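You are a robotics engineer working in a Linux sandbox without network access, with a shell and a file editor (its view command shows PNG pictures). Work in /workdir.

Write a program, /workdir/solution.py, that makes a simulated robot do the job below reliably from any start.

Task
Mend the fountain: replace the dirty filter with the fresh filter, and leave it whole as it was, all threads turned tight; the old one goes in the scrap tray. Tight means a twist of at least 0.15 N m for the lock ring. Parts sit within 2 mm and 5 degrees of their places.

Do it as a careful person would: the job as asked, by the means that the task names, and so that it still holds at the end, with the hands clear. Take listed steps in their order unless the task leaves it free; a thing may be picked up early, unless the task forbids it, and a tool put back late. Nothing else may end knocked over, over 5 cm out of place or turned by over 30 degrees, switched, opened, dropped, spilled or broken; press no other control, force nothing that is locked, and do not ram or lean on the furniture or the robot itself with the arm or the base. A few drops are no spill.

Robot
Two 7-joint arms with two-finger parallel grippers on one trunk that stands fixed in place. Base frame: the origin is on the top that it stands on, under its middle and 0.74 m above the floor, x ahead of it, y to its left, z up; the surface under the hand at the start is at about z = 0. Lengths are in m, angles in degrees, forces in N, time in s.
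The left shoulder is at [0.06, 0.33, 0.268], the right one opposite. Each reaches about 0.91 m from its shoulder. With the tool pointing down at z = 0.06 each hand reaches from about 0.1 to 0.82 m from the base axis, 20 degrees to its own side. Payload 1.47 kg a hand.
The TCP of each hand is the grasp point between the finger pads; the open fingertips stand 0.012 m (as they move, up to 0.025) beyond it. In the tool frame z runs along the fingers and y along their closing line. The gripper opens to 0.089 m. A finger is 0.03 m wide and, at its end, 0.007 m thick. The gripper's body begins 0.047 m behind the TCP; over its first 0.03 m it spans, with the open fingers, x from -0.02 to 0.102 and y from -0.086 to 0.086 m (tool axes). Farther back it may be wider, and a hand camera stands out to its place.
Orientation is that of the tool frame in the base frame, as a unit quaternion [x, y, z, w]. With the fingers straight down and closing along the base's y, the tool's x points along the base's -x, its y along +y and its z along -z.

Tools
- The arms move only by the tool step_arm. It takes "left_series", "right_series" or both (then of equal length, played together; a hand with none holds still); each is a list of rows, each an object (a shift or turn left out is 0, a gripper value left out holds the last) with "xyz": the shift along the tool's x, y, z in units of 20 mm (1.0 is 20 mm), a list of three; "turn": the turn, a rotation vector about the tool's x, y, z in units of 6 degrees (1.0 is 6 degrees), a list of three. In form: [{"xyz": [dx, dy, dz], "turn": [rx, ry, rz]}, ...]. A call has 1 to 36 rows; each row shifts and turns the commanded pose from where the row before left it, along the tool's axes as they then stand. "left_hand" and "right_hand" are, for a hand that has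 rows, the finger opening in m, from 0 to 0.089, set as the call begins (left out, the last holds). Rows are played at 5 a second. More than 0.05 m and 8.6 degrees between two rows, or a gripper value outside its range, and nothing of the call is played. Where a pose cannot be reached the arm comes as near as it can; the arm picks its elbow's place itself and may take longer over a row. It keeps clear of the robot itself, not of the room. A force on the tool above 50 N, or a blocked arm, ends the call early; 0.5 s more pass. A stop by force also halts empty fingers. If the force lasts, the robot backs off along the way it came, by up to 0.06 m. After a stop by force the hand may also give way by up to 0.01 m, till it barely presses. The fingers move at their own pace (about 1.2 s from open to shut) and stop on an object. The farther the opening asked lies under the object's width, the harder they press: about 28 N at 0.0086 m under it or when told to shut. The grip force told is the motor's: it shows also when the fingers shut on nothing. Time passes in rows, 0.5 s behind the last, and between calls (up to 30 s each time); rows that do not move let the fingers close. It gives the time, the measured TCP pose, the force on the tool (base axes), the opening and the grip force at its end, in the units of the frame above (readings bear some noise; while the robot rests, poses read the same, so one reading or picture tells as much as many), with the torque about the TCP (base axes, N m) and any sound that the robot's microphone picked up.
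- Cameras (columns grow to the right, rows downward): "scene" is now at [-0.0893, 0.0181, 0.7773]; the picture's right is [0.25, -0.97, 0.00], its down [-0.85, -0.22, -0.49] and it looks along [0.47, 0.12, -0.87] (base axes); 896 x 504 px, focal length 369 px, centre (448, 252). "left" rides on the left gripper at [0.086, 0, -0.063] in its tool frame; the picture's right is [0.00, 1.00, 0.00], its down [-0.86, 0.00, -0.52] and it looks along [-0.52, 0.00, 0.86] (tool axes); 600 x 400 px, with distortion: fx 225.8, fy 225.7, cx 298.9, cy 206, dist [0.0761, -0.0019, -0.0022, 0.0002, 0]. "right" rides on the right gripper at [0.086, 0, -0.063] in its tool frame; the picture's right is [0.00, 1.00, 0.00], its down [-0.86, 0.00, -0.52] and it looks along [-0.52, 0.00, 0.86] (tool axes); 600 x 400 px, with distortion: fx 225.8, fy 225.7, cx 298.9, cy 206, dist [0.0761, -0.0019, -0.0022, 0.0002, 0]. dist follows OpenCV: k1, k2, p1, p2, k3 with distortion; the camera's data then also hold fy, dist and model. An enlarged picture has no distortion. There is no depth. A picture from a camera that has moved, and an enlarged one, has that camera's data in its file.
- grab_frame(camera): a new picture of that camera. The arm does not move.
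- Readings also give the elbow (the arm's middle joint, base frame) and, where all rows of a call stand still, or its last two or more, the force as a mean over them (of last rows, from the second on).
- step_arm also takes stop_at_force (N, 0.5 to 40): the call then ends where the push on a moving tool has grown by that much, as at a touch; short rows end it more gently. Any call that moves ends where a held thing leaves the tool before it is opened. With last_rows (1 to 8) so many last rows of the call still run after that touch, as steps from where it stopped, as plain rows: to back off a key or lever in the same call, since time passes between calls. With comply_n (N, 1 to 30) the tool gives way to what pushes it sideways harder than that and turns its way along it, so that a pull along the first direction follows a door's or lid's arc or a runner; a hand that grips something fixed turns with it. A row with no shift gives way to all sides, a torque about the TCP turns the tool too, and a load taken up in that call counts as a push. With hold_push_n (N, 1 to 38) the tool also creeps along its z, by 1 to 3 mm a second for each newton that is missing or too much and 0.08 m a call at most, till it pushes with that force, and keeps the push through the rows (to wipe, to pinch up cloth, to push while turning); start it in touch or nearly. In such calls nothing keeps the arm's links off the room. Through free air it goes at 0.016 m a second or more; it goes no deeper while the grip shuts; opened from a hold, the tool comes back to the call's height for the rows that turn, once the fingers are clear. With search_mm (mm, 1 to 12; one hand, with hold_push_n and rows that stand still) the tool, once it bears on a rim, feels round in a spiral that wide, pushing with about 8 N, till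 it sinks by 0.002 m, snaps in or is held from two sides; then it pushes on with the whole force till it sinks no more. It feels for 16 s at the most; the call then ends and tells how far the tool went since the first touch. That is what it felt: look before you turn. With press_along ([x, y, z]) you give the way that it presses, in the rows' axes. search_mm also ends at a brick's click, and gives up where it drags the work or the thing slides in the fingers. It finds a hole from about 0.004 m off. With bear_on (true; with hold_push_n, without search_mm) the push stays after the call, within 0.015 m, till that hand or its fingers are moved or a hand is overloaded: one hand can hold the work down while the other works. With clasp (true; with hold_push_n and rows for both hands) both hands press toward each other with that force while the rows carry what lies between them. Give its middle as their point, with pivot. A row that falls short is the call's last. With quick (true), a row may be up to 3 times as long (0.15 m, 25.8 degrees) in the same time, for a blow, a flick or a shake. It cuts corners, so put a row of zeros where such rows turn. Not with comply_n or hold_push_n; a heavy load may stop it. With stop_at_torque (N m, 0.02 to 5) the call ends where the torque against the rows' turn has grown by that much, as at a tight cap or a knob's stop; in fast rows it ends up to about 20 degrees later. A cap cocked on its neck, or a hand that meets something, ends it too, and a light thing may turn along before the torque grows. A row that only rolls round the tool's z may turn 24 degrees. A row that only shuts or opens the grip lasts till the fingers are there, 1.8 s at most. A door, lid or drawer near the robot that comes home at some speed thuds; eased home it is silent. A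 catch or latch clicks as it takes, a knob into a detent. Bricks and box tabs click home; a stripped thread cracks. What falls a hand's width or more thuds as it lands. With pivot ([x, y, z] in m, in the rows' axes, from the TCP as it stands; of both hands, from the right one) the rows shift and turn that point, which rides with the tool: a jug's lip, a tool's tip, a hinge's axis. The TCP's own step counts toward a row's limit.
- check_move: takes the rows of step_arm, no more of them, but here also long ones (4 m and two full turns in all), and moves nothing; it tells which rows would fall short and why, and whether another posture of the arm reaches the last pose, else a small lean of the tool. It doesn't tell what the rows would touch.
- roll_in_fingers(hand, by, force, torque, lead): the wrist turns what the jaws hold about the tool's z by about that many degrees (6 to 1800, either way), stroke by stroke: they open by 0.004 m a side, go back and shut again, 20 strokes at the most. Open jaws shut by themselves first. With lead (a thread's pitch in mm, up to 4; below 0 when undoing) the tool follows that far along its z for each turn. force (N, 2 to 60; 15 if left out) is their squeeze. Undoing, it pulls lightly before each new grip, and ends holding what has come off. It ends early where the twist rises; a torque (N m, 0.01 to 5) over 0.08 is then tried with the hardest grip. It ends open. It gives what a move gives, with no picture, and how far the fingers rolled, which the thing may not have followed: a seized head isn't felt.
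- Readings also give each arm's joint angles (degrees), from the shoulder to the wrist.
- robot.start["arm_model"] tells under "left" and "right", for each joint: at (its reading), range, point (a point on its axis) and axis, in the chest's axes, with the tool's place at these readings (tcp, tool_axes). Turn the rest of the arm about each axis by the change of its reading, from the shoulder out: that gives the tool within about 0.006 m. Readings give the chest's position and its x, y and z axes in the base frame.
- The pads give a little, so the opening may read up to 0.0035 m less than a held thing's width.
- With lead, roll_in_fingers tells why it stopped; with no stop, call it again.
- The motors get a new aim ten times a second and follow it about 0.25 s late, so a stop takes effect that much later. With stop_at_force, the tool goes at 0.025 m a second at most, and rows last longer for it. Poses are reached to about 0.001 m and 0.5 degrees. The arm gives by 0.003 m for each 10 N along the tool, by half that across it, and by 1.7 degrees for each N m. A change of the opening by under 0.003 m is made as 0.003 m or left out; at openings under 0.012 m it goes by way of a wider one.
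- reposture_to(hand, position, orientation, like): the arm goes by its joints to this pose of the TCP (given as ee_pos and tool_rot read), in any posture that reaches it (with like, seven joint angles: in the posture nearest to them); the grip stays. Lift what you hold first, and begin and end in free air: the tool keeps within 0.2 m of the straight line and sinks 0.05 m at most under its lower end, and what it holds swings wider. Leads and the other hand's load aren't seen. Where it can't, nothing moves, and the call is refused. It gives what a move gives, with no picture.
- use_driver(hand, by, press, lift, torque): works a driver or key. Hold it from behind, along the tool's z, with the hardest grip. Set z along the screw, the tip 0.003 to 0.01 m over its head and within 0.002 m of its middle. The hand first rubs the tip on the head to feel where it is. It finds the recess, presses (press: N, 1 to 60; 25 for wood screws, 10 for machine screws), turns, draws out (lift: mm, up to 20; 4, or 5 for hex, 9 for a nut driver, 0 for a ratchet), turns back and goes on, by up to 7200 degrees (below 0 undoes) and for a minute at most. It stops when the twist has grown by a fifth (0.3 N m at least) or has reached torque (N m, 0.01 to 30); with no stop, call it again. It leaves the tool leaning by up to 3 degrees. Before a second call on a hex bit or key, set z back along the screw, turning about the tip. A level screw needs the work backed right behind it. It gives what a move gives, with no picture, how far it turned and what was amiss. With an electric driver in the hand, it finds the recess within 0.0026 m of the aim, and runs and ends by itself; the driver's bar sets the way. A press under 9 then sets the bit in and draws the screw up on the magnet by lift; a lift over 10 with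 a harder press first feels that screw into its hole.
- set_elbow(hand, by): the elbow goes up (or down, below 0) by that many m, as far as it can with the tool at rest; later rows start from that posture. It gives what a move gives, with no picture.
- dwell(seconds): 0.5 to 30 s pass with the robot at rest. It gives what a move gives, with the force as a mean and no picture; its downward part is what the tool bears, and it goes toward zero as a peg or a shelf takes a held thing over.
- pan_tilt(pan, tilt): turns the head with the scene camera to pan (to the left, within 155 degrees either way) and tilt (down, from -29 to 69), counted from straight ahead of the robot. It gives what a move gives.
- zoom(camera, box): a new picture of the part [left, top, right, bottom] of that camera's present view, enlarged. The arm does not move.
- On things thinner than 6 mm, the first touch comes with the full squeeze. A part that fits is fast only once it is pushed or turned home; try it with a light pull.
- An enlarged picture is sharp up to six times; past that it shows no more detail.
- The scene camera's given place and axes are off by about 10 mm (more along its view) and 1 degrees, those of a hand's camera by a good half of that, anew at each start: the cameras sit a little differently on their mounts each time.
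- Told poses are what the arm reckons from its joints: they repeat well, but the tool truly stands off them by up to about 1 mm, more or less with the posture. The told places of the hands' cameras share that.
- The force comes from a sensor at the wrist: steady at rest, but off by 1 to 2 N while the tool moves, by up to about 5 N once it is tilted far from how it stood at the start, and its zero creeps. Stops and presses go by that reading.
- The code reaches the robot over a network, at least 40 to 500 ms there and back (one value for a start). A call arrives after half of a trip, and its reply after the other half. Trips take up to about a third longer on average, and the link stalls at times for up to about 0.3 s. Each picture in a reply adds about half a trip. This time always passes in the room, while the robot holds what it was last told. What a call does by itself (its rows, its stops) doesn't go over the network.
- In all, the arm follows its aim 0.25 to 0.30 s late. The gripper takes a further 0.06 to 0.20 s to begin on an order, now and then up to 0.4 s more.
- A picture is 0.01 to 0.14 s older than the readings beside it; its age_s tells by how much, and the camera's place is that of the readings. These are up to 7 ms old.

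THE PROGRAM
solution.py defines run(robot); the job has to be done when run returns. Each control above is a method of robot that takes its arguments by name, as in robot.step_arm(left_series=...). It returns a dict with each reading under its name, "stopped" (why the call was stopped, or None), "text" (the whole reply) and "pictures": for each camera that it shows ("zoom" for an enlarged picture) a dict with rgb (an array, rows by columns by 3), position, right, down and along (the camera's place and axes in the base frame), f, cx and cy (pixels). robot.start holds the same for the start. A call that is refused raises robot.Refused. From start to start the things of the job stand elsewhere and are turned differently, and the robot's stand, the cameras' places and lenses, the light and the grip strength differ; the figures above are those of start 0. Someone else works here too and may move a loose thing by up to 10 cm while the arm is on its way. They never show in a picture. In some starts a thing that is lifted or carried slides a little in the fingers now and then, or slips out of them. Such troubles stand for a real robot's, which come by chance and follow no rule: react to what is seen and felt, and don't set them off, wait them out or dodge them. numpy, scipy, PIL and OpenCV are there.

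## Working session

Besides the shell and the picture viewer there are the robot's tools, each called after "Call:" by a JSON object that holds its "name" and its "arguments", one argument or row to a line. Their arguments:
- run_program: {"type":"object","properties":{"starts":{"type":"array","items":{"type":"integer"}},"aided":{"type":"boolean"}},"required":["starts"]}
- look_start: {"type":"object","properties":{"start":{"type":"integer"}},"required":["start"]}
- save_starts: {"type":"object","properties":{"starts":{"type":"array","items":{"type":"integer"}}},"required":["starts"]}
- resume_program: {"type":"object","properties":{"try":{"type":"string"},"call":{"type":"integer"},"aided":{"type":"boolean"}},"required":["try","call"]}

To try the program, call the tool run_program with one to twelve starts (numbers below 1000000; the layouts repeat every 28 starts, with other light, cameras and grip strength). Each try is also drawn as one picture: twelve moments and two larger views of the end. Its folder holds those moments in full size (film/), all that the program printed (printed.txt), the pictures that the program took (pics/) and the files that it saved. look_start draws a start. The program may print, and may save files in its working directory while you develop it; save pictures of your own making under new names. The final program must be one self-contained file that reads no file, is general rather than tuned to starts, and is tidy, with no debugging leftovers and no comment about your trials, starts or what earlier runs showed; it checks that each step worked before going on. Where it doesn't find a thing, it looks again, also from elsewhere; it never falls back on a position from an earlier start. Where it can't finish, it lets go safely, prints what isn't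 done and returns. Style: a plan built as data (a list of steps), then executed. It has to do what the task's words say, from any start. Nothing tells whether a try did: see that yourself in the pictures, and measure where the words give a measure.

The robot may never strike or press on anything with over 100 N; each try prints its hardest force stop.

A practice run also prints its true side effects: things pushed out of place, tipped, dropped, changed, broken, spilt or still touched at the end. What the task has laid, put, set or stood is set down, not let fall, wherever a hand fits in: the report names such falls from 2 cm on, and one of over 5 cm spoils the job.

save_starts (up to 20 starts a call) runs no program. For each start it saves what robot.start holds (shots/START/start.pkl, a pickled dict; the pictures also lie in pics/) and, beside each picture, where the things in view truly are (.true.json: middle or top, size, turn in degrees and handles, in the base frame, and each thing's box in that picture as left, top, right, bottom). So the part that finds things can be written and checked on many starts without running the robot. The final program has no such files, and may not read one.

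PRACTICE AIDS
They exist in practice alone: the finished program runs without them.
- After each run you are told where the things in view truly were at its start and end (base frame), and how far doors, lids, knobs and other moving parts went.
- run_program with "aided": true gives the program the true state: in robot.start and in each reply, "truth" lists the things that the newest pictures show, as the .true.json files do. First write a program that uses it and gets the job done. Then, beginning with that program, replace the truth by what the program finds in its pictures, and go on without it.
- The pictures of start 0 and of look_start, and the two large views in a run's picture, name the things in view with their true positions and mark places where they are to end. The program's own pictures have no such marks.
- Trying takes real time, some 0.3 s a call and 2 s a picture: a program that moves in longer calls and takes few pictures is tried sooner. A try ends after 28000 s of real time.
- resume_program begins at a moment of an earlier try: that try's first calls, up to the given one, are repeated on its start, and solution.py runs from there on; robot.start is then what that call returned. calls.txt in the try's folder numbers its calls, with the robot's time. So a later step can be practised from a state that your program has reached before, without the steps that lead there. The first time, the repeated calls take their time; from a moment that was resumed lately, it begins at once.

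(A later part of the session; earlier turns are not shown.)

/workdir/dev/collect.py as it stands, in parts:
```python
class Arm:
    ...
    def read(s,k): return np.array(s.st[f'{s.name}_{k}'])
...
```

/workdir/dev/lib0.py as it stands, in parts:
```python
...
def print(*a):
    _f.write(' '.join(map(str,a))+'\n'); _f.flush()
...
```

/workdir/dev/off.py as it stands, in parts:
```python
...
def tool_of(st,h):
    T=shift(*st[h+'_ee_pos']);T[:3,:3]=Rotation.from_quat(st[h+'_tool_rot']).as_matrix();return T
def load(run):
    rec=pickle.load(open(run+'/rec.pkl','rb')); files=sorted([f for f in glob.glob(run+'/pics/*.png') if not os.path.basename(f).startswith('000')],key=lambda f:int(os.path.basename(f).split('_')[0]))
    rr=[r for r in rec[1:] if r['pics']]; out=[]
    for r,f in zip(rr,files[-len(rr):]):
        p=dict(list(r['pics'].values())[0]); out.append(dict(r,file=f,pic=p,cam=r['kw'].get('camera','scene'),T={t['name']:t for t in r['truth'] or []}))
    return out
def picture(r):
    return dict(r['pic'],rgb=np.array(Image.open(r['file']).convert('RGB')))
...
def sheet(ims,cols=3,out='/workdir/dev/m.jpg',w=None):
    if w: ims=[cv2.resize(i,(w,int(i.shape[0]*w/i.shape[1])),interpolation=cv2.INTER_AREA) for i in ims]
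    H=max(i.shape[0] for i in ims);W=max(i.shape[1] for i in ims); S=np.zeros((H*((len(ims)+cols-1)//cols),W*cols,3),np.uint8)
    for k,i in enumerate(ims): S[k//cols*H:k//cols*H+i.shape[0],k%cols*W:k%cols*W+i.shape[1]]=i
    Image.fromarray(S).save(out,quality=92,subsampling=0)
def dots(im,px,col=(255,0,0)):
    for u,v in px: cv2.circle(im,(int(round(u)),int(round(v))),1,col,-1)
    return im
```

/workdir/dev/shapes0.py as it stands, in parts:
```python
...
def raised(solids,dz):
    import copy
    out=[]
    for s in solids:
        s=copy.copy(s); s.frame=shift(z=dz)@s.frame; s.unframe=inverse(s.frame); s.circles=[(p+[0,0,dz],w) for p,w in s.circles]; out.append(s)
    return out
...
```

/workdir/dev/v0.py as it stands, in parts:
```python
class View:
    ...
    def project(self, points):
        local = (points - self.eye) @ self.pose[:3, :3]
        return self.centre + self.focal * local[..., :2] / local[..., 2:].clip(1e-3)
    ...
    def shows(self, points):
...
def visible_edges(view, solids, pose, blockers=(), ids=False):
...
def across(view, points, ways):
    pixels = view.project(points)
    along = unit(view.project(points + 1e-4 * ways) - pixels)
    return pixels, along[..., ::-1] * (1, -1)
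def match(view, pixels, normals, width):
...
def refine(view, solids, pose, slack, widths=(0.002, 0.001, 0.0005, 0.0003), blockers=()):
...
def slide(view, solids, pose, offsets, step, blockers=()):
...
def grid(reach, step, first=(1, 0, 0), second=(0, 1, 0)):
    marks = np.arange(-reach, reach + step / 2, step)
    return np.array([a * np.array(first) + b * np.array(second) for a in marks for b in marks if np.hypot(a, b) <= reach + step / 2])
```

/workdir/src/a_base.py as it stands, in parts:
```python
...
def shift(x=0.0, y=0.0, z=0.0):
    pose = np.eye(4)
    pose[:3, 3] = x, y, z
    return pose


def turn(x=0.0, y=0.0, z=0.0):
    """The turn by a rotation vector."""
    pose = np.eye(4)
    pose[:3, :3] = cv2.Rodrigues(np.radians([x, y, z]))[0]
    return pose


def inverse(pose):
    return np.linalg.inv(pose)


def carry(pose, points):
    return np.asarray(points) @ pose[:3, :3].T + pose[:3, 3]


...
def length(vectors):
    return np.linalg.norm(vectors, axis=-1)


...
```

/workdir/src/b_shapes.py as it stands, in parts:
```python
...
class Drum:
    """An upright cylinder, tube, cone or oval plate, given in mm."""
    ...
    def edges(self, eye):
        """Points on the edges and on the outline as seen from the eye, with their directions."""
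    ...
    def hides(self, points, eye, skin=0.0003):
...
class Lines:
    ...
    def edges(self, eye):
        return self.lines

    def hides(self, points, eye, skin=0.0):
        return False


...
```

```bash
cd /workdir && cat dev/v0.py dev/shapes0.py dev/off.py dev/t1.py dev/proxy.py
```

```text
class View:
    def __init__(self, picture, pose=None, tool=None, opening=0.0):
        self.focal, self.centre = picture["f"], np.array([picture["cx"], picture["cy"]]) - PIX
        self.rgb = picture["rgb"]
        if "dist" in picture:
            lens = np.array([[self.focal, 0, self.centre[0]], [0, self.focal, self.centre[1]], [0, 0, 1]])
            self.rgb = cv2.undistort(self.rgb, lens, np.array(picture["dist"], float))
        self.pose = np.eye(4)
        self.pose[:3] = np.transpose([picture[key] for key in ("right", "down", "along", "position")])
        if pose is not None: self.pose = pose
        self.tool, self.opening = tool, opening
        self.smooth = cv2.GaussianBlur(self.rgb.astype(np.float32), (0, 0), 1.0)
        slope = (cv2.Scharr(self.smooth, -1, 1, 0) + 1j * cv2.Scharr(self.smooth, -1, 0, 1)) / 32
        self.power, self.grain = (np.abs(slope) ** 2).sum(2), (slope ** 2).sum(2)
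        self.noise = max(6 * np.median(self.power), 4.0)
    @property
    def eye(self): return self.pose[:3, 3]
    def project(self, points):
        local = (points - self.eye) @ self.pose[:3, :3]
        return self.centre + self.focal * local[..., :2] / local[..., 2:].clip(1e-3)
    def sample(self, image, pixels):
        return ndimage.map_coordinates(image, [pixels[..., 1], pixels[..., 0]], order=1)
    def shows(self, points):
        pixels = self.project(points)
        seen = ((pixels > 3) & (pixels < np.array(self.rgb.shape[1::-1]) - 4)).all(1)
        if self.tool is not None:
            start = carry(inverse(self.tool), points)
            way = carry(inverse(self.tool), self.eye) - start
            tip = fingertip(self.opening)
            for side, (thick, end) in product((1, -1), ((0.008, tip + 0.001), (0.018, tip - 0.014), (0.045, tip - 0.04))):
                enter, leave = through_slab(start * (1, side, 1), way * (1, side, 1), np.array([-0.016, self.opening / 2 - 0.001, -0.06]), np.array([0.016, self.opening / 2 + thick, end]))
                seen &= enter.max(1).clip(0) > leave.min(1)
        return seen
PIX=0.0
def fingertip(opening):
    return np.sqrt(0.055 ** 2 - (opening / 2 - 0.009) ** 2) - 0.0305
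def visible_edges(view, solids, pose, blockers=(), ids=False):
    eye = carry(inverse(pose), view.eye)
    ee=[(i,j,e) for i,solid in enumerate(solids) for j,e in enumerate(solid.edges(eye))]
    points, ways = map(np.concatenate, zip(*[e for _,_,e in ee]))
    points, ways = carry(pose, points), ways @ pose[:3, :3].T
    seen = view.shows(points)
    for ss, at in [(solids, pose), *blockers]:
        local, e = carry(inverse(at), points), carry(inverse(at), view.eye)
        for solid in ss:
            seen &= ~np.array(solid.hides(local, e))
    if ids: return points[seen], ways[seen], np.concatenate([[(i,j)]*len(e[0]) for i,j,e in ee])[seen]
    return points[seen], ways[seen]
def across(view, points, ways):
    pixels = view.project(points)
    along = unit(view.project(points + 1e-4 * ways) - pixels)
    return pixels, along[..., ::-1] * (1, -1)
def match(view, pixels, normals, width):
    steps = np.linspace(-2.5, 2.5, 21) * width
    spots = pixels[:, None] + steps[:, None] * normals[:, None]
    facing = (normals @ (1, -1j)) ** 2
    strength = (view.sample(view.grain, spots) * facing[:, None]).real.clip(0)
    weight = (strength if width<2 else np.sqrt(strength*view.noise)) * np.exp(-0.5 * (steps / width) ** 2)
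    peak = weight.max(1)
    weight = weight ** 2
    return weight @ steps / (weight.sum(1) + 1e-9), peak / (peak + view.noise)
def refine(view, solids, pose, slack, widths=(0.002, 0.001, 0.0005, 0.0003), blockers=()):
    moved = np.zeros(6)
    slack = np.array([*np.array(slack[:3]) / 1000, *np.radians(slack[3:])])
    for width in widths:
        points, ways = visible_edges(view, solids, pose, blockers)
        if len(points) < 10: return pose, 0.0
        points, ways = carry(inverse(pose), points), ways @ pose[:3, :3]
        for _ in range(5):
            spots = carry(pose, points)
            pixels, normals = across(view, spots, ways @ pose[:3, :3].T)
            reach = max(1.2, width * view.focal / length(spots.mean(0) - view.eye))
            gap, trust = match(view, pixels, normals, reach)
            by_shift = np.stack([((view.project(spots + 1e-5 * axis) - pixels) * normals).sum(1) / 1e-5 for axis in np.eye(3)], 1)
            slope = np.hstack([by_shift, np.cross(spots - pose[:3, 3], by_shift)])
            weight = trust / (reach ** 2 + 2 * gap ** 2) / 10
            step = np.linalg.solve(slope.T * weight @ slope + np.diag(slack ** -2.0), slope.T * weight @ gap - moved / slack ** 2)
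            moved += step
            pose = shift(*pose[:3, 3] + step[:3]) @ turn(*np.degrees(step[3:])) @ shift(*-pose[:3, 3]) @ pose
    return pose, float(np.mean(trust * (np.abs(gap) < reach)))
def slide(view, solids, pose, offsets, step, blockers=()):
    points, ways = visible_edges(view, solids, pose, blockers)
    if len(points)<10: return -1, pose
    pick = slice(None, None, len(points) // 150 + 1)
    blur = max(0.8, 0.5 * step * view.focal / length(pose[:3, 3] - view.eye))
    field = view.grain / (view.power + view.noise)
    field = cv2.GaussianBlur(field.real, (0, 0), blur) + 1j * cv2.GaussianBlur(field.imag, (0, 0), blur)
    pixels, normals = across(view, points[pick] + offsets[:, None], ways[pick])
    scores = (view.sample(field, pixels) * (normals @ (1, -1j)) ** 2).real.mean(1)
    return scores.max(), shift(*offsets[scores.argmax()]) @ pose
def grid(reach, step, first=(1, 0, 0), second=(0, 1, 0)):
    marks = np.arange(-reach, reach + step / 2, step)
    return np.array([a * np.array(first) + b * np.array(second) for a in marks for b in marks if np.hypot(a, b) <= reach + step / 2])
CAP=[Drum(12,0,11,edges="foot top side"),Drum(12,11,16.5,bore=1.6,top_radius=8.5,edges="top bore")]
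PETAL=[Drum(13,0,14,bore=6.6,edges="top side bore")]+[Drum(15.5,0.5,3,squeeze=10/15.5,out=27.5,angle=60*k,edges="top") for k in range(6)]
STEM=[Drum(10.5,0,30,bore=6.6)]+[Drum(16,9,11,squeeze=0.5,out=26,angle=180*k,edges="top") for k in range(2)]
RING=[Drum(16.7,0,14,bore=8.7)]
DISH=[Drum(88,0,9,bore=85,edges="foot top bore"),Drum(86,0,4,bore=9.5,edges=""),Drum(20,4,23,bore=9.5)]+[Drum(2.6,4,4,out=66,angle=15+30*k,edges="top") for k in range(12)]
FILTER=[Drum(55,0,8,bore=51,edges="foot top bore"),Drum(52,0,7,bore=9.5,edges=""),Drum(17,7.5,22,bore=9.5),Lines([((18,1.5,8),(50,1.5,8)),((18,-1.5,8),(50,-1.5,8))],6)]
BASIN=[Drum(86.5,60,70,bore=82.5,edges="top bore"),Drum(83,30,60,bore=57,edges="bore"),Drum(75,0,52,edges=""),Drum(8,52,100,edges="side"),Drum(6,100,158.5,edges="side top"),Drum(4.7,158.5,160,edges="top")]
def raised(solids,dz):
    import copy
    out=[]
    for s in solids:
        s=copy.copy(s); s.frame=shift(z=dz)@s.frame; s.unframe=inverse(s.frame); s.circles=[(p+[0,0,dz],w) for p,w in s.circles]; out.append(s)
    return out
WHOLE=raised(DISH,0.070)+raised(CAP,0.152)+raised(PETAL,0.137)
import sys,pickle,glob,json,os
from PIL import Image
np.set_printoptions(precision=2,suppress=True,linewidth=170)
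MOUNT=np.eye(4); MOUNT[:3]=np.transpose([[0,1,0],[-0.8563,0,-0.5165],[-0.5165,0,0.8563],[0.086,0,-0.063]])
def tool_of(st,h):
    T=shift(*st[h+'_ee_pos']);T[:3,:3]=Rotation.from_quat(st[h+'_tool_rot']).as_matrix();return T
def load(run):
    rec=pickle.load(open(run+'/rec.pkl','rb')); files=sorted([f for f in glob.glob(run+'/pics/*.png') if not os.path.basename(f).startswith('000')],key=lambda f:int(os.path.basename(f).split('_')[0]))
    rr=[r for r in rec[1:] if r['pics']]; out=[]
    for r,f in zip(rr,files[-len(rr):]):
        p=dict(list(r['pics'].values())[0]); out.append(dict(r,file=f,pic=p,cam=r['kw'].get('camera','scene'),T={t['name']:t for t in r['truth'] or []}))
    return out
def picture(r):
    return dict(r['pic'],rgb=np.array(Image.open(r['file']).convert('RGB')))
def picfile(f):
    return dict(json.load(open(f[:-4]+'.json')),rgb=np.array(Image.open(f).convert('RGB')))
def sheet(ims,cols=3,out='/workdir/dev/m.jpg',w=None):
    if w: ims=[cv2.resize(i,(w,int(i.shape[0]*w/i.shape[1])),interpolation=cv2.INTER_AREA) for i in ims]
    H=max(i.shape[0] for i in ims);W=max(i.shape[1] for i in ims); S=np.zeros((H*((len(ims)+cols-1)//cols),W*cols,3),np.uint8)
    for k,i in enumerate(ims): S[k//cols*H:k//cols*H+i.shape[0],k%cols*W:k%cols*W+i.shape[1]]=i
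    Image.fromarray(S).save(out,quality=92,subsampling=0)
def dots(im,px,col=(255,0,0)):
    for u,v in px: cv2.circle(im,(int(round(u)),int(round(v))),1,col,-1)
    return im
for f in ['src/a_base.py','src/b_shapes.py','dev/v0.py','dev/shapes0.py','dev/off.py']: exec(open(f).read())
import time
ims=[]
for r in load('runs/011_start0'):
    if r['name']!='zoom' or r['kw']['box'][0]==209: continue
    h=r['cam']; tool=tool_of(r['state'],h); v=View(picture(r),None,tool,r['state'][h+'_width'])
    M=inverse(tool)@v.pose
    t=r['T']['drinking dish']; P=shift(*t['centre'][:2],t['foot_top_z'][0]-0.07)@turn(z=t['yaw'])
    t0=time.time(); sc,P1=slide(v,WHOLE,P,grid(0.016,0.002),0.002); t1=time.time()
    P2,q=refine(v,WHOLE,P1,[10,10,10,5,5,10]); 
    print(h,M[:3,3]*1000,turn_of(inverse(MOUNT)@M),round(sc,2),round(q,2),(P2-P)[:3,3]*1000,turn_of(P2@inverse(P)),round(t1-t0,2),round(time.time()-t1,2),v.noise)
    ims.append(dots(v.rgb.copy(),v.project(visible_edges(v,WHOLE,P2)[0])))
sheet([ims[i] for i in(0,2,4)])


# ======== development wrapper (not part of the final program) ========
import pickle as _pk, traceback as _tb, time as _time
_log = open('log.txt', 'w')
def LOG(*a):
    _log.write(' '.join(str(np.round(x, 4).tolist()) if isinstance(x, (np.ndarray, float)) else str(x) for x in a) + '\n'); _log.flush()
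class _Proxy:
    def __init__(s, robot):
        s._r = robot; s.Refused = robot.Refused; s.start = robot.start; s.rec = []; s.state = {}; s.n = 0; s.truth = {}
        s._note('start', {}, robot.start)
    def _note(s, name, kw, r):
        if 'time' in r: s.state = {k: v for k, v in r.items() if k.startswith(('left_', 'right_', 'time'))}
        for t in r.get('truth') or []: s.truth[t['name']] = dict(t, n=s.n)
        pics = {c: {k: v for k, v in p.items() if k != 'rgb'} for c, p in r['pictures'].items()}
        extra = {k: v for k, v in r.items() if not (k.startswith(('left_', 'right_', 'chest', 'head', 'stopped ')) or k in ('text', 'time', 'truth', 'pictures', 'arm_model') or 'joints allow' in k) and v}
        s.rec.append(dict(n=s.n, name=name, kw={k: (len(v) if 'series' in k else v) for k, v in kw.items()}, state=s.state, truth=r.get('truth'), pics=pics, extra=extra))
    def __getattr__(s, name):
        def call(**kw):
            try: r = getattr(s._r, name)(**kw)
            except s.Refused as e:
                LOG('REFUSED', name, e); raise
            if name != 'check_move': s.n += 1
            s._note(name, kw, r); return r
        return call
_run = run
def run(robot):
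    global PROXY
    PROXY = _Proxy(robot); t0 = _time.time()
    try: _run(PROXY)
    except Exception: LOG(_tb.format_exc()); raise
    finally:
        LOG('real', round(_time.time() - t0), 'cpu', round(_time.process_time()))
        _pk.dump(PROXY.rec, open('rec.pkl', 'wb'))
```

```bash
cd /workdir && cat dev/collect.py dev/mont.py; nproc; free -g; python3 -c "import cv2,scipy,numpy,sys;print(cv2.__version__,scipy.__version__,numpy.__version__,sys.version)"
```

```text
class Arm:
    def __init__(s,robot,name,st):
        s.robot=robot;s.name=name;s.st=st;s.side=1 if name=='left' else -1
        s.shoulder=np.array([0.06,0.33*s.side,0.268])
    def read(s,k): return np.array(s.st[f'{s.name}_{k}'])
    @property
    def pose(s):
        T=shift(*s.read('ee_pos'));T[:3,:3]=Rotation.from_quat(s.read('tool_rot')).as_matrix();return T
    def az(s,T): return bearing(carry(T,[0,0,-0.247])-s.shoulder)
    def head(s,T): return yaw_of(T@turn(y=180))
    def wind(s,T): return wrap(s.head(T)-s.az(T)-180)
    def span(s,T):
        w=carry(T,[0,0,-0.247])-s.shoulder; return np.hypot(length(w[:2])-0.076,w[2])
    def go(s,T1,grip=None):
        T0=s.pose; j7=s.side*s.read('joint angles')[6]; w0=j7+wrap(s.wind(T0)-j7)
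        dh=s.wind(T1)-w0+s.az(T1)-s.az(T0); h0=s.head(T0)
        l0,l1=[turn_of(turn(z=-s.head(T))@T@turn(y=180)) for T in(T0,T1)]
        a,b=T0[:3,3]-s.shoulder,T1[:3,3]-s.shoulder
        n=int(max(abs(dh)/7,length(l1-l0)/4,length(b-a)/0.025))+1
        P=[T0]+[shift(*(s.shoulder+around(length(a[:2])*(1-t)+t*length(b[:2]),bearing(a)*(1-t)+t*bearing(b),a[2]*(1-t)+t*b[2])))@turn(z=h0+t*dh)@turn(*(l0*(1-t)+l1*t))@turn(y=180) for t in np.arange(1,n+1)/n]
        rows=[{'xyz':((inverse(A)@B)[:3,3]/0.02).tolist(),'turn':(turn_of(inverse(A)@B)/6).tolist()} for A,B in zip(P,P[1:])]
        while rows:
            c=s.robot.check_move(**{s.name+'_series':rows[:36]})
            if 'every row' not in c['text']: LOG(s.name,'CHECK',c['text'],T1[:3,3],s.span(T1),s.wind(T1)); return False
            r=s.robot.step_arm(**{s.name+'_series':rows[:36]},**({s.name+'_hand':grip} if grip is not None else {})); rows=rows[36:]; s.st.update(r)
            if r['stopped']: LOG('STOP',r['stopped']); return False
        LOG(s.name,r['time'],T1[:3,3],'span',round(s.span(T1),3),'wind',round(s.wind(T1)),'az',round(s.az(T1)),s.read('joint angles'),(s.pose-T1)[:3,3]*1000)
        return True
def run(robot):
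    st=dict(robot.start); arms=[Arm(robot,n,st) for n in('left','right')]
    c=np.array([t for t in robot.start['truth'] if t['name']=='drinking dish'][0]['centre'])
    def post(a,az): return shift(*(a.shoulder+around(0.36,az*a.side,0.13)))@pointing(az*a.side+180,-25)
    for a in arms:
        a.go(post(a,50)); robot.grab_frame(camera=a.name)
    robot.grab_frame(camera='scene')
    for a in arms:
        for az in (0,-50):
            a.go(post(a,az)); robot.grab_frame(camera=a.name)
        az=bearing(c-a.shoulder)
        for w,lean,z,g in((-110,0,0.25,0.089),(0,0,0.23,0.03),(0,-20,0.25,0.089),(110,0,0.25,0.089),(60,20,0.24,0.089)):
            T=shift(c[0],c[1],z)@pointing(az+180+w,lean)
            if lean: T=shift(*c)@pointing(az+180+w,lean)@shift(0,0,-(z-0.07))
            if a.span(T)>0.63 or not a.go(T,g): continue
            q=carry(inverse(a.pose),c)-[0.086,0,-0.063]; d=q@[-.517,0,.856]; u=299+226*q[1]/d; v=206+226*(q@[-.856,0,-.517])/d; r=226*0.105/d
            robot.zoom(camera=a.name,box=[u-1.5*r,v-r,u+1.5*r,v+r])
            if g<0.05: robot.zoom(camera=a.name,box=[209,200,389,320])
        a.go(shift(z=0.1)@a.pose)
        a.go(post(a,-40));a.go(post(a,50))
import sys
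from PIL import Image, ImageDraw
import os
def mont(files,out,cols=2,w=None):
    ims=[Image.open(f).convert('RGB') for f in files]
    if w: ims=[i.resize((w,int(i.height*w/i.width)),Image.LANCZOS) for i in ims]
    cw=max(i.width for i in ims); ch=max(i.height for i in ims)
    rows=(len(ims)+cols-1)//cols
    W=Image.new('RGB',(cw*cols,ch*rows))
    for k,i in enumerate(ims):
        ImageDraw.Draw(i).text((3,3),os.path.basename(files[k]),fill=(255,0,0),font_size=14)
        W.paste(i,((k%cols)*cw,(k//cols)*ch))
    W.save(out,quality=88)
if __name__=='__main__':
    mont(sys.argv[3:],'/workdir/dev/m.jpg',int(sys.argv[1]),int(sys.argv[2]) or None)
2
               total        used        free      shared  buff/cache   available
Mem:               3           0           3           0           0           3
Swap:              0           0           0
4.12.0 1.16.1 2.3.5 3.13.15 (main, Aug  5 2026, 12:25:43) [GCC 15.3.0]
```

View /workdir/start0/pics/000_scene.png

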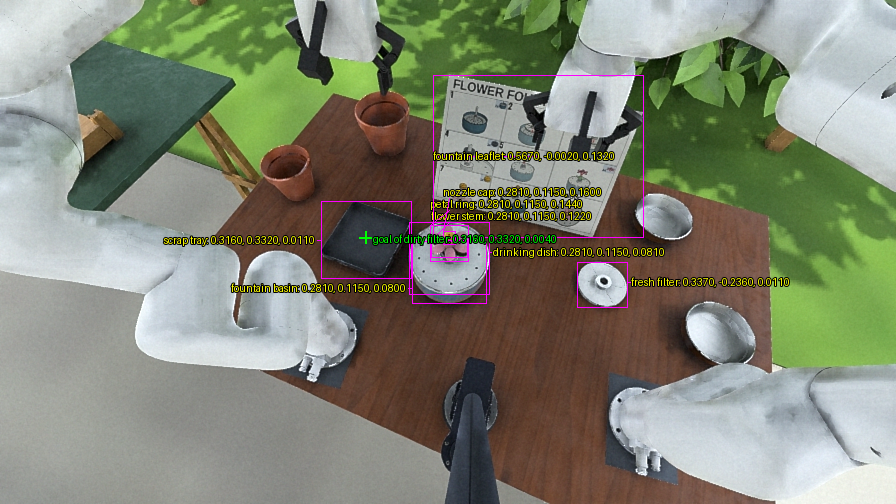

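```bash
cd /workdir && cat dev/lib0.py; for r in 004 006 007 008 009 010; do echo $r; ls runs/${r}_start0/pics | grep png | tr '\n' ' '; echo; done; cat shots/0/pics/000_scene.true.json | head -c 2500
```

```text
import numpy as np, pickle
from scipy.spatial.transform import Rotation as Rot
np.set_printoptions(precision=4,suppress=True,linewidth=160)
_f=open('log.txt','w')
def print(*a):
    _f.write(' '.join(map(str,a))+'\n'); _f.flush()
def ori(heading,lean=0.0):
    return (Rot.from_euler('z',heading,degrees=True)*Rot.from_euler('y',180-lean,degrees=True)).as_matrix()
class B:
    def __init__(s,robot): s.r=robot; s.last=robot.start; s.cmd={}
    def upd(s,r):
        if 'time' in r: s.last=r
        return r
    def fresh(s):
        if 'time' not in s.last: s.upd(s.r.dwell(seconds=0.5))
    def pose(s,h): return np.array(s.last[h+'_ee_pos']),Rot.from_quat(s.last[h+'_tool_rot']).as_matrix()
    def rows(s,p0,R0,p,R,v=0.03,w=8.0):
        rv=Rot.from_matrix(R0.T@R).as_rotvec()
        n=int(max(1,np.ceil(np.linalg.norm(p-p0)/v),np.ceil(np.degrees(np.linalg.norm(rv))/w)))
        out=[]
        for i in range(n):
            Ri=R0@Rot.from_rotvec(rv*i/n).as_matrix()
            out.append({'xyz':(Ri.T@(p-p0)/n/0.02).tolist(),'turn':(np.degrees(rv)/n/6).tolist()})
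        return out
    def go(s,h,p=None,R=None,d=None,v=0.03,w=8.0,grip=None,say=True,**k):
        p0,R0=s.cmd.get(h) or s.pose(h)
        p=p0+np.array(d if d is not None else [0,0,0]) if p is None else np.array(p,float)
        R=R0 if R is None else R
        rows=s.rows(p0,R0,p,R,v,w)
        while rows:
            a={h+'_series':rows[:36]}; rows=rows[36:]
            if grip is not None: a[h+'_hand']=grip
            r=s.upd(s.r.step_arm(**a,**k))
            if r['stopped']: break
        s.cmd[h]=None if r['stopped'] or 'hold_push_n' in k or 'comply_n' in k else (p,R)
        if 'out of reach' in r['text']: s.say(h,'SHORT'); raise SystemError
        if say: s.say(h,'go err %s'%np.round((s.pose(h)[0]-p)*1000,1))
        return r
    def grip(s,h,w,n=1):
        r=s.upd(s.r.step_arm(**{h+'_series':[{}]*n,h+'_hand':w})); s.say(h,'grip'); return r
    def say(s,h,t=''):
        r=s.last
        extra={k:v for k,v in r.items() if not(k.startswith(('left_','right_','chest','head')) or k in('text','time','truth','pictures','arm_model') or 'joints allow' in k or k.startswith('stopped ')) and v}
        if extra.get('stopped'): extra['stopped']=extra['stopped'][:18]+extra['stopped'][30:75]
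        print(r['time'],h[0],t,r[h+'_ee_pos'],'F',r[h+'_contact_force'],'T',r[h+'_ft_torque'],'w',r[h+'_width'],r[h+'_grip_force'],extra or '')
    def pic(s,cam,box=None,names=()):
        r=s.r.grab_frame(camera=cam) if box is None else s.r.zoom(camera=cam,box=[float(b) for b in box])
        for t in r.get('truth',[]) if isinstance(r.get('truth',[]),list) else r['truth']['things']:
            if any(n in t['name'] for n in names): print('   ',t['name'],t.get('centre'),t['yaw'],t.get('tilt'))
        return r
004
000_left.png 000_right.png 000_scene.png 007_right.png 011_zoom.png 012_zoom.png 014_zoom.png 027_zoom.png 
006
000_left.png 000_right.png 000_scene.png 013_zoom.png 026_zoom.png 027_zoom.png 
007
038_zoom.png 043_zoom.png 051_zoom.png 060_zoom.png 065_zoom.png 072_zoom.png 080_zoom.png 085_zoom.png 088_zoom.png 097_zoom.png 100_zoom.png 103_zoom.png 106_zoom.png 
008
108_zoom.png 114_zoom.png 118_zoom.png 120_zoom.png 124_right.png 127_zoom.png 132_zoom.png 136_zoom.png 139_right.png 148_zoom.png 151_zoom.png 158_right.png 
009
153_zoom.png 166_zoom.png 177_zoom.png 187_zoom.png 190_zoom.png 193_zoom.png 196_zoom.png 
010
220_zoom.png 223_zoom.png 227_zoom.png 248_zoom.png 251_zoom.png 255_zoom.png 275_zoom.png 278_zoom.png 293_zoom.png 296_zoom.png 
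{"time_s": 0.0, "things": [{"name": "fountain basin", "centre": [0.281, 0.115, 0.08], "size": [0.173, 0.173, 0.16], "yaw": -102.0, "tilt": 0, "foot_top_z": [0.0, 0.16], "box": [412, 241, 486, 303]}, {"name": "drinking dish", "centre": [0.281, 0.115, 0.081], "size": [0.176, 0.176, 0.023], "yaw": -102.0, "tilt": 0, "foot_top_z": [0.07, 0.093], "box": [409, 222, 489, 294]}, {"name": "fresh filter", "centre": [0.337, -0.236, 0.011], "size": [0.11, 0.107, 0.022], "yaw": -87.0, "tilt": 0, "foot_top_z": [0.0, 0.022], "box": [577, 262, 627, 307]}, {"name": "flower stem", "centre": [0.281, 0.115, 0.122], "size": [0.084, 0.021, 0.03], "yaw": -102.0, "tilt": 0, "foot_top_z": [0.107, 0.137], "box": [431, 240, 467, 257]}, {"name": "petal ring", "centre": [0.281, 0.115, 0.144], "size": [0.086, 0.076, 0.014], "yaw": -102.0, "tilt": 0, "foot_top_z": [0.137, 0.151], "box": [430, 225, 468, 261]}, {"name": "lock ring", "centre": [0.281, 0.115, 0.1], "size": [0.034, 0.034, 0.014], "yaw": -102.0, "tilt": 0, "foot_top_z": [0.093, 0.107]}, {"name": "nozzle cap", "centre": [0.281, 0.115, 0.16], "size": [0.024, 0.024, 0.016], "yaw": -102.0, "tilt": 0, "foot_top_z": [0.152, 0.168], "box": [443, 231, 455, 244]}, {"name": "scrap", "top": [0.316, 0.332, 0.004], "size": [0.164, 0.164], "yaw": -97.0}, {"name": "fountain leaflet", "centre": [0.567, -0.002, 0.132], "size": [0.42, 0.193, 0.265], "yaw": -92.0, "tilt": 0, "foot_top_z": [0.0, 0.265], "box": [433, 75, 643, 237]}, {"name": "scrap tray", "centre": [0.316, 0.332, 0.011], "size": [0.17, 0.17, 0.022], "yaw": -97.0, "tilt": 0, "foot_top_z": [0.0, 0.022], "box": [321, 201, 411, 278]}]}
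```

```bash
cd /workdir && python3 dev/mont.py 4 480 runs/007_start0/pics/*zoom.png runs/008_start0/pics/1{08,14,18,20,27,32,36}_zoom.png
```

```text
(no output)
```

View /workdir/dev/m.jpg

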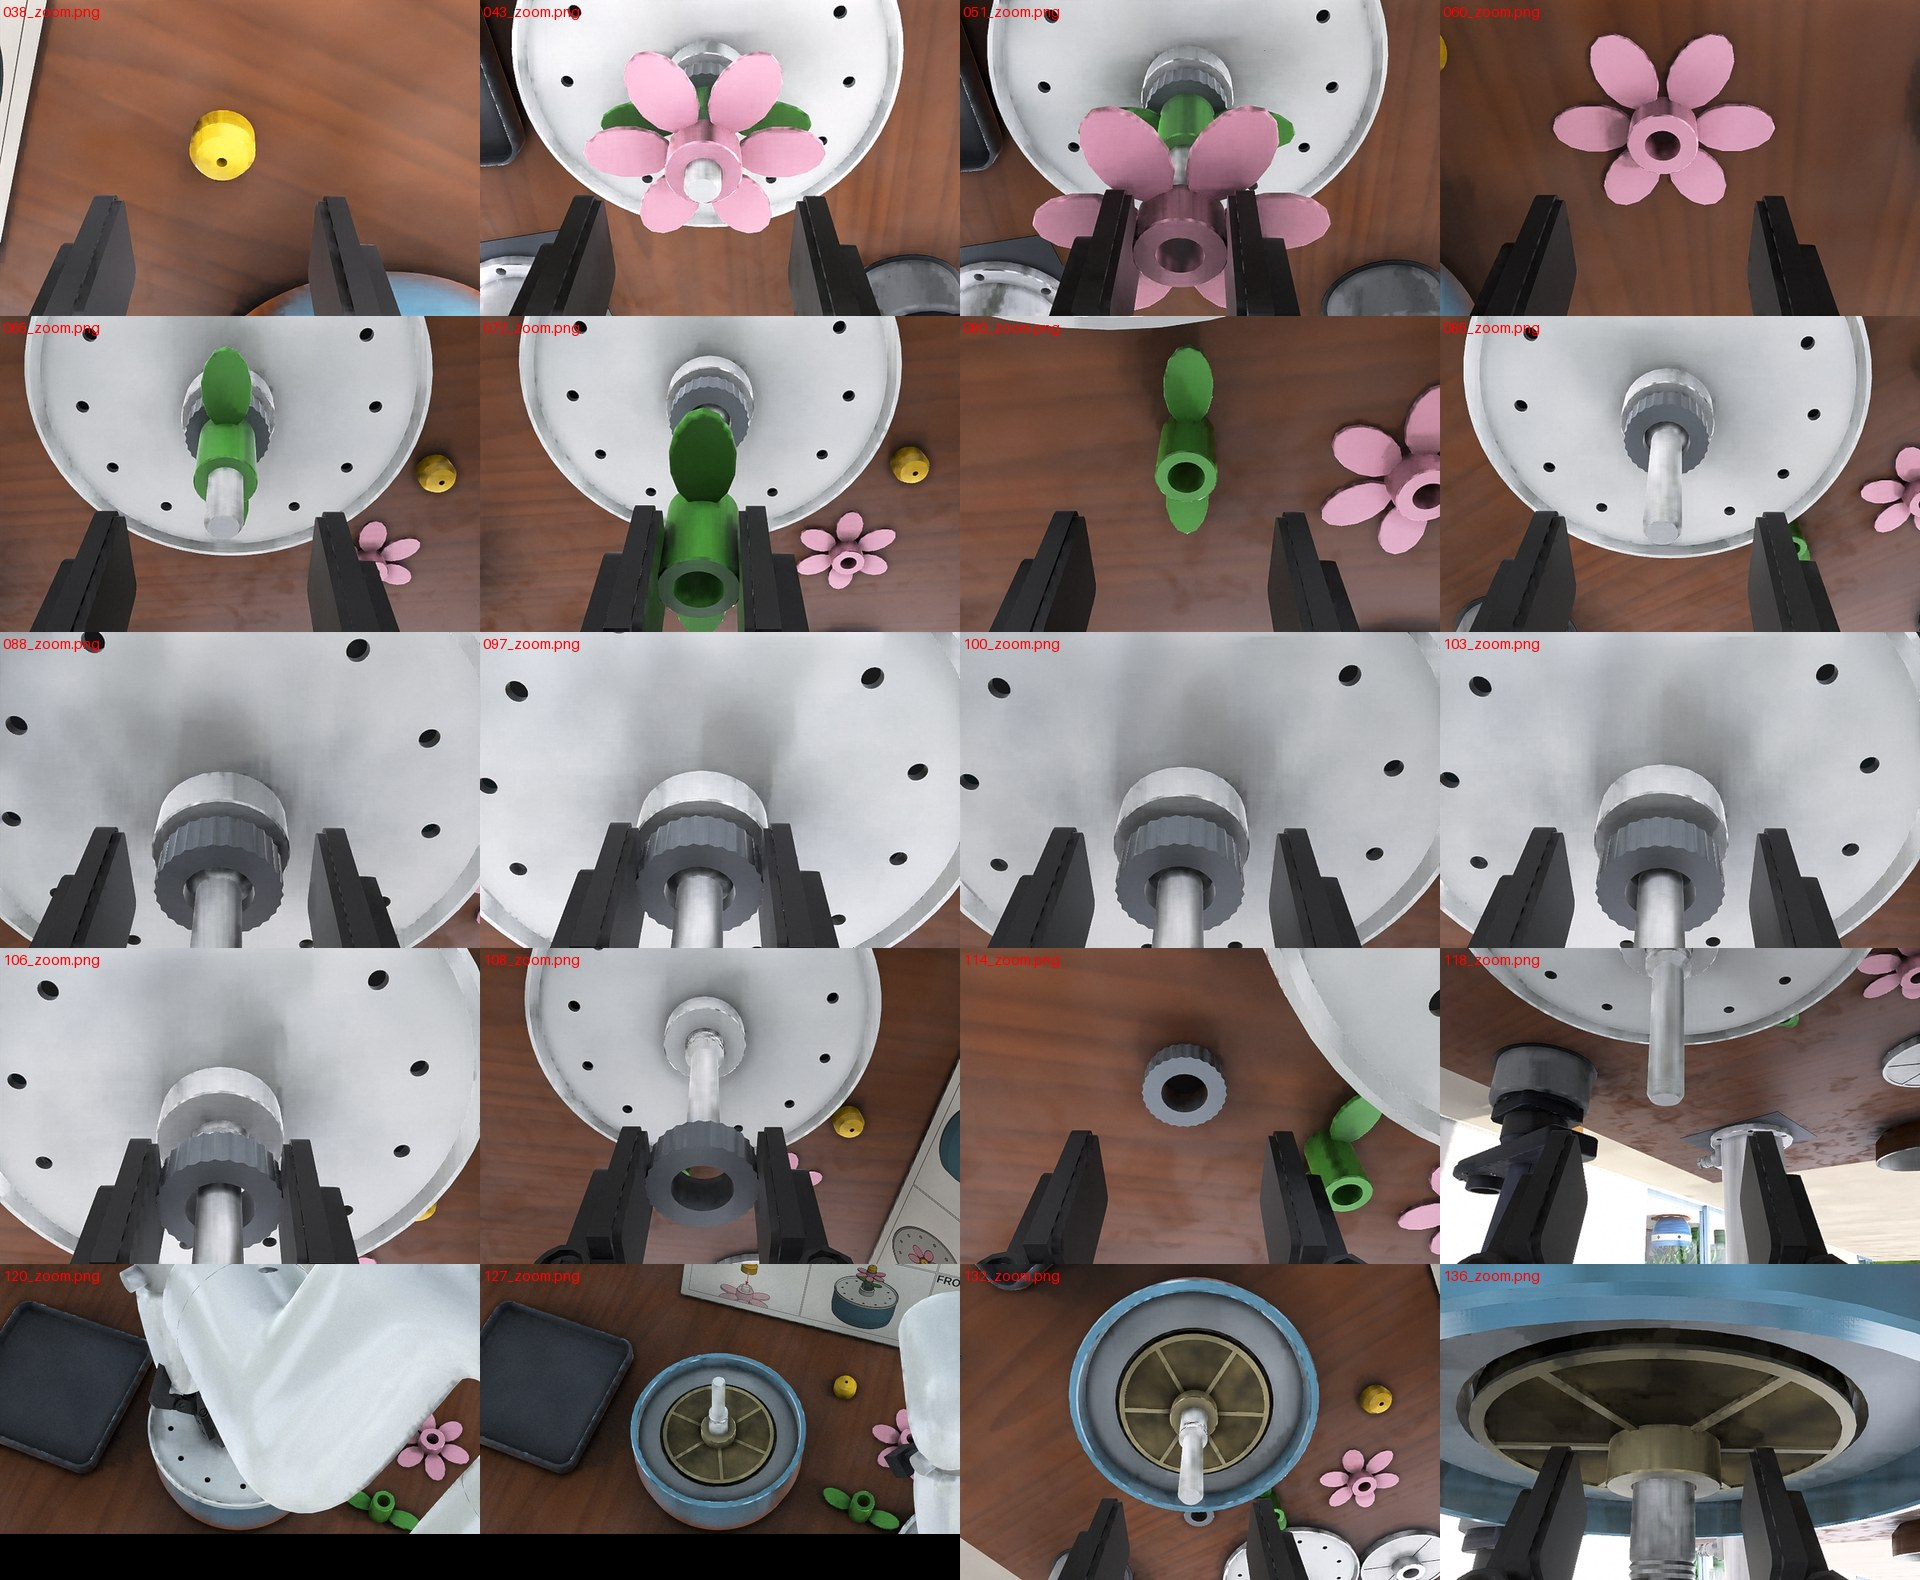

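```bash
cd /workdir && python3 dev/mont.py 4 420 runs/008_start0/pics/1{39_right,48_zoom,51_zoom,58_right}.png runs/009_start0/pics/*zoom.png runs/010_start0/pics/{220,223,248,251,275,278,293,296}_zoom.png
```

```text
(no output)
```

View /workdir/dev/m.jpg

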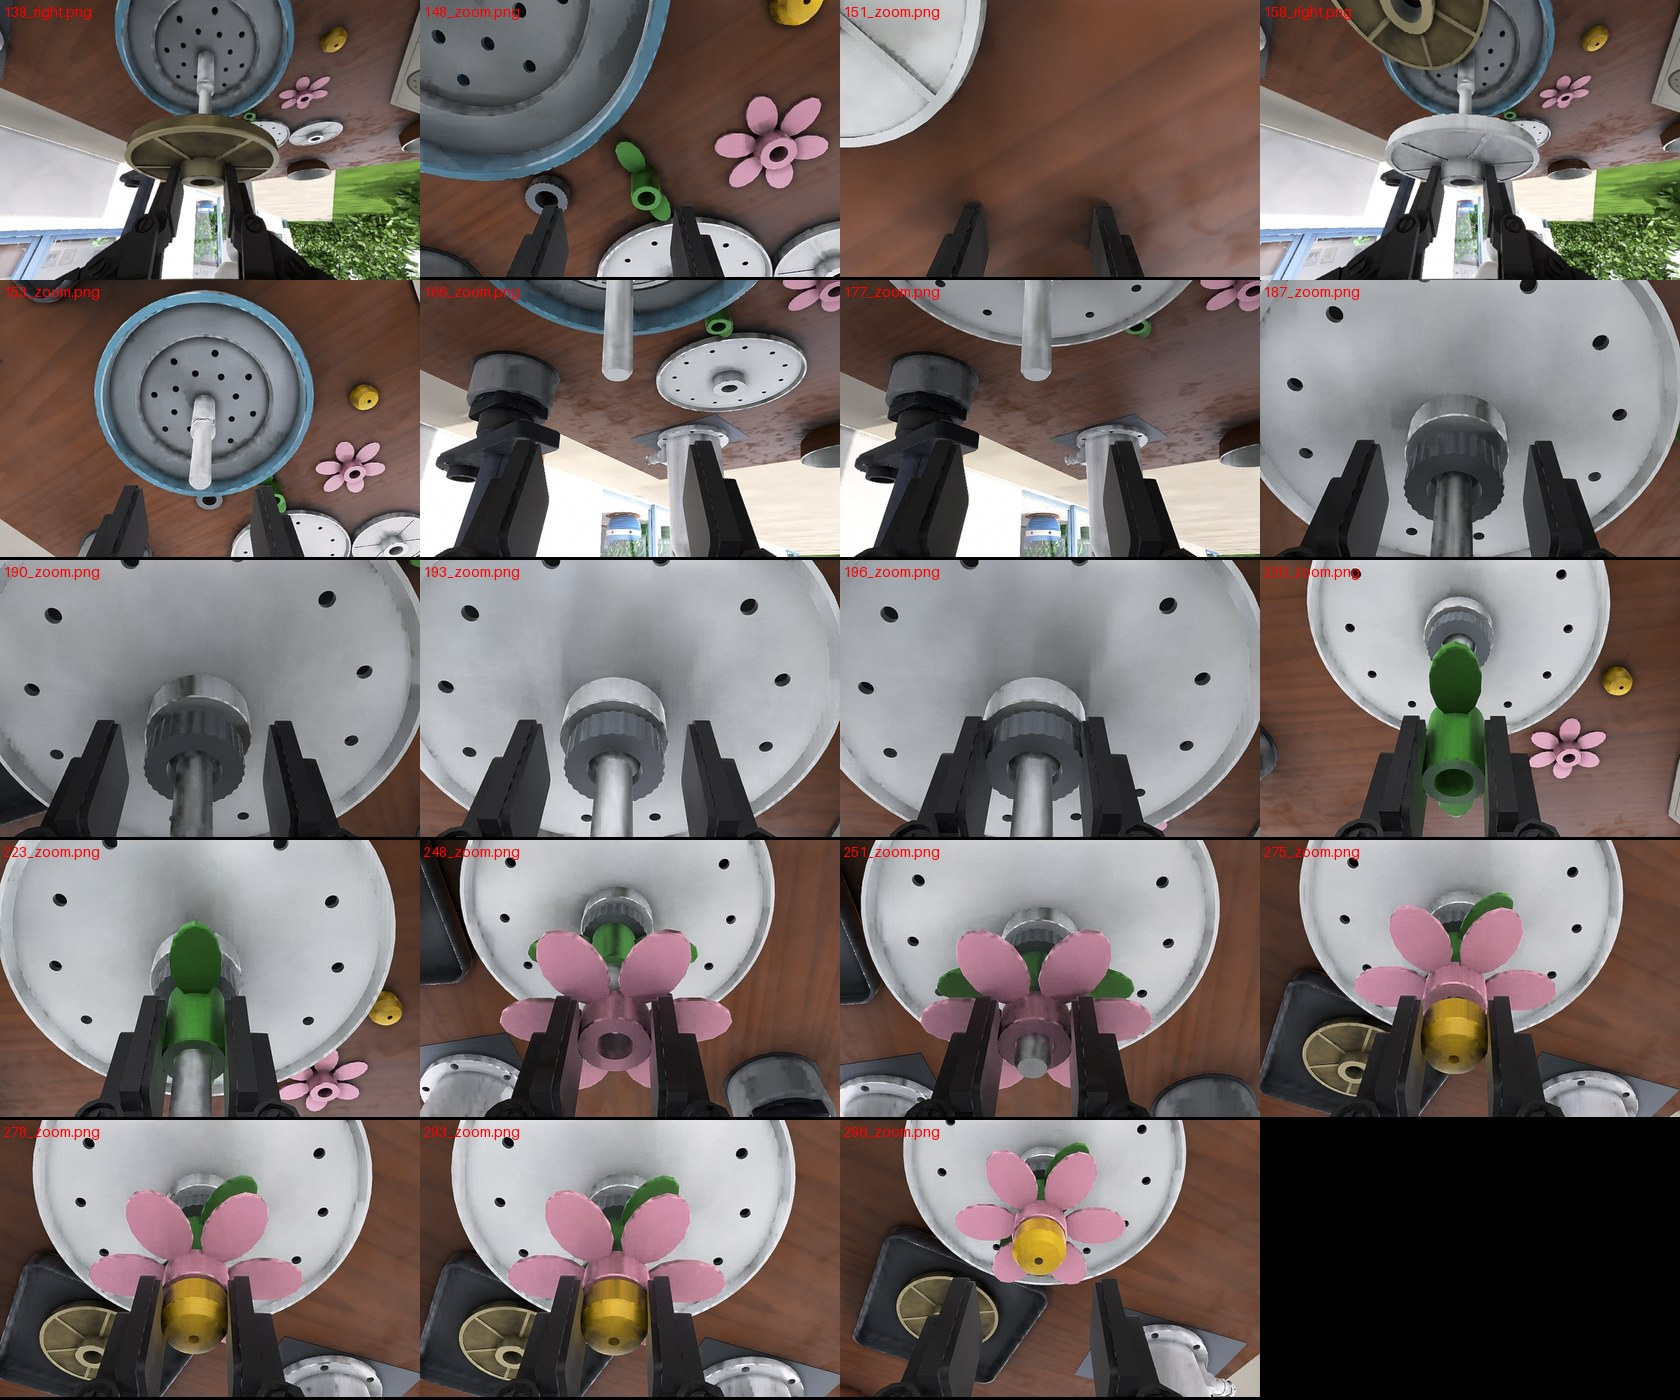

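```bash
cd /workdir && sed -i 's/angle=15+30\*k/angle=30*k/' dev/shapes0.py && cat > dev/dims.py <<'EOF'
for f in ['src/a_base.py','src/b_shapes.py','dev/v0.py','dev/shapes0.py','dev/off.py']: exec(open(f).read())
def fitdims(make,d,obs,iters=4,fixed=(),sig=1.5,widths=(0.001,0.0005,0.0003),verbose=True):
    """obs: list of [view, pose, prior pose, slack, key]; make(d,key)->solids"""
    names=[k for k in d if k not in fixed]
    for it in range(iters):
        H=np.eye(len(names))/sig**2; g=np.zeros(len(names)); qs=[]
        for o in obs:
            v,P,P0,slack,key=o
            S=make(d,key)
            P,q=refine(v,S,P0 if slack[0]<3 else P,slack,widths); o[1]=P; qs.append(q)
            eye=carry(inverse(P),v.eye)
            def allpts(S):
                ee=[e for s in S for e in s.edges(eye)]; return ee
            E=allpts(S); pts,ways=map(np.concatenate,zip(*E))
            seen=v.shows(carry(P,pts))
            for s in S: seen&=~np.array(s.hides(pts,eye))
            spots=carry(P,pts[seen]); px,nm=across(v,spots,ways[seen]@P[:3,:3].T)
            reach=max(1.2,(0.0007 if it<iters/2 else 0.0004)*v.focal/length(spots.mean(0)-v.eye))
            gap,trust=match(v,px,nm,reach)
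            by=np.stack([((v.project(spots+1e-5*a)-px)*nm).sum(1)/1e-5 for a in np.eye(3)],1)
            Jp=np.hstack([by,np.cross(spots-P[:3,3],by)])
            Jd=[]
            for k in names:
                for eps in (1e-3,-1e-3):
                    p2=np.concatenate([e[0] for e in allpts(make({**d,k:d[k]+eps},key))])
                    if len(p2)==len(pts): break
                Jd.append((((p2-pts)[seen]@P[:3,:3].T)*by).sum(1)/eps)
            Jd=np.array(Jd).T; w=trust/(reach**2+2*gap**2)/10
            sl=np.array([*np.array(slack[:3])/1000,*np.radians(slack[3:])])
            A=Jp.T*w@Jp+np.diag(sl**-2.0); B=Jp.T*w@Jd
            H+=Jd.T*w@Jd-B.T@np.linalg.solve(A,B); g+=Jd.T*w@gap
        st=np.linalg.solve(H,g)*1.4
        for k,s in zip(names,st): d[k]+=s
        if verbose: print(it,round(np.mean(qs),3),np.abs(st).max().round(2))
    sd=np.sqrt(np.diag(np.linalg.inv(H)))
    print(' '.join(f'{k}={d[k]:.2f}({s:.2f})' for k,s in zip(names,sd)))
    return d
EOF
cat > dev/t2.py <<'EOF'
exec(open('dev/dims.py').read())
d=dict(R=88,foot=0,top=9,bore=85,hubr=20,hubf=4,hubt=23,hr=2.6,hz=4,hR=66,cr=12,cf=0,cs=11,ct=16.5,ctr=8.5,cb=1.6,pr=13,pt=14,pa=15.5,pb=10,po=27.5,pz=3)
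def make(d,key=None):
    g=type('D',(),d)
    CAP=[Drum(g.cr,g.cf,g.cs,edges="foot top side"),Drum(g.cr,g.cs,g.ct,bore=g.cb,top_radius=g.ctr,edges="top bore")]
    PETAL=[Drum(g.pr,0,g.pt,bore=6.6,edges="top side bore")]+[Drum(g.pa,0.5,g.pz,squeeze=g.pb/g.pa,out=g.po,angle=60*k,edges="top") for k in range(6)]
    DISH=[Drum(g.R,g.foot,g.top,bore=g.bore,edges="foot top bore"),Drum(86,0,g.hz,bore=9.5,edges=""),Drum(g.hubr,g.hubf,g.hubt,bore=9.5)]+[Drum(g.hr,g.hz,g.hz,out=g.hR,angle=30*k,edges="top") for k in range(12)]
    return raised(DISH,0.070)+raised(CAP,0.152)+raised(PETAL,0.137)+[Drum(17,93,107,edges=""),Drum(10.5,107,137,edges="")]
obs=[];meta=[]
for run in ['011_start0','012_start1','012_start12','012_start7']:
  for r in load('runs/'+run):
    if r['name']!='zoom' or r['kw']['box'][0]==209: continue
    h=r['cam']; tool=tool_of(r['state'],h); v=View(picture(r),None,tool,r['state'][h+'_width'])
    t=r['T']['drinking dish']; P=shift(*t['centre'][:2],t['foot_top_z'][0]-0.07)@turn(z=t['yaw'])
    sc,P1=slide(v,make(d),P,grid(0.016,0.002),0.002)
    P2,q=refine(v,make(d),P1,[10,10,10,5,5,10]); obs.append([v,P2,P2,[10,10,10,5,5,10],None]); meta.append((run,h,tool,P))
d=fitdims(make,d,obs,iters=6,fixed=('hR','hz'))
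pickle.dump([(m,o[0].pose,o[1]) for m,o in zip(meta,obs)],open('dev/cal.pkl','wb'))
sheet([dots(o[0].rgb.copy(),o[0].project(visible_edges(o[0],make(d),o[1])[0])) for o in (obs[0],obs[4])],2)
EOF
time python3 dev/t2.py
```

```text
0 0.746 1.98
1 0.793 1.65
2 0.833 1.48
3 0.841 1.04
4 0.834 0.51
5 0.82 0.68
R=87.87(0.06) foot=0.58(0.44) top=8.78(0.13) bore=87.13(0.07) hubr=19.37(0.08) hubf=3.21(1.50) hubt=18.15(0.31) hr=2.68(0.02) cr=12.02(0.04) cf=-5.12(0.25) cs=5.30(0.21) ct=10.50(0.20) ctr=9.41(0.06) cb=1.69(0.08) pr=12.72(0.05) pt=10.17(0.23) pa=15.70(0.05) pb=10.48(0.03) po=27.04(0.05) pz=-3.07(0.15)
real	0m21.407s
user	0m21.359s
sys	0m0.208s
```

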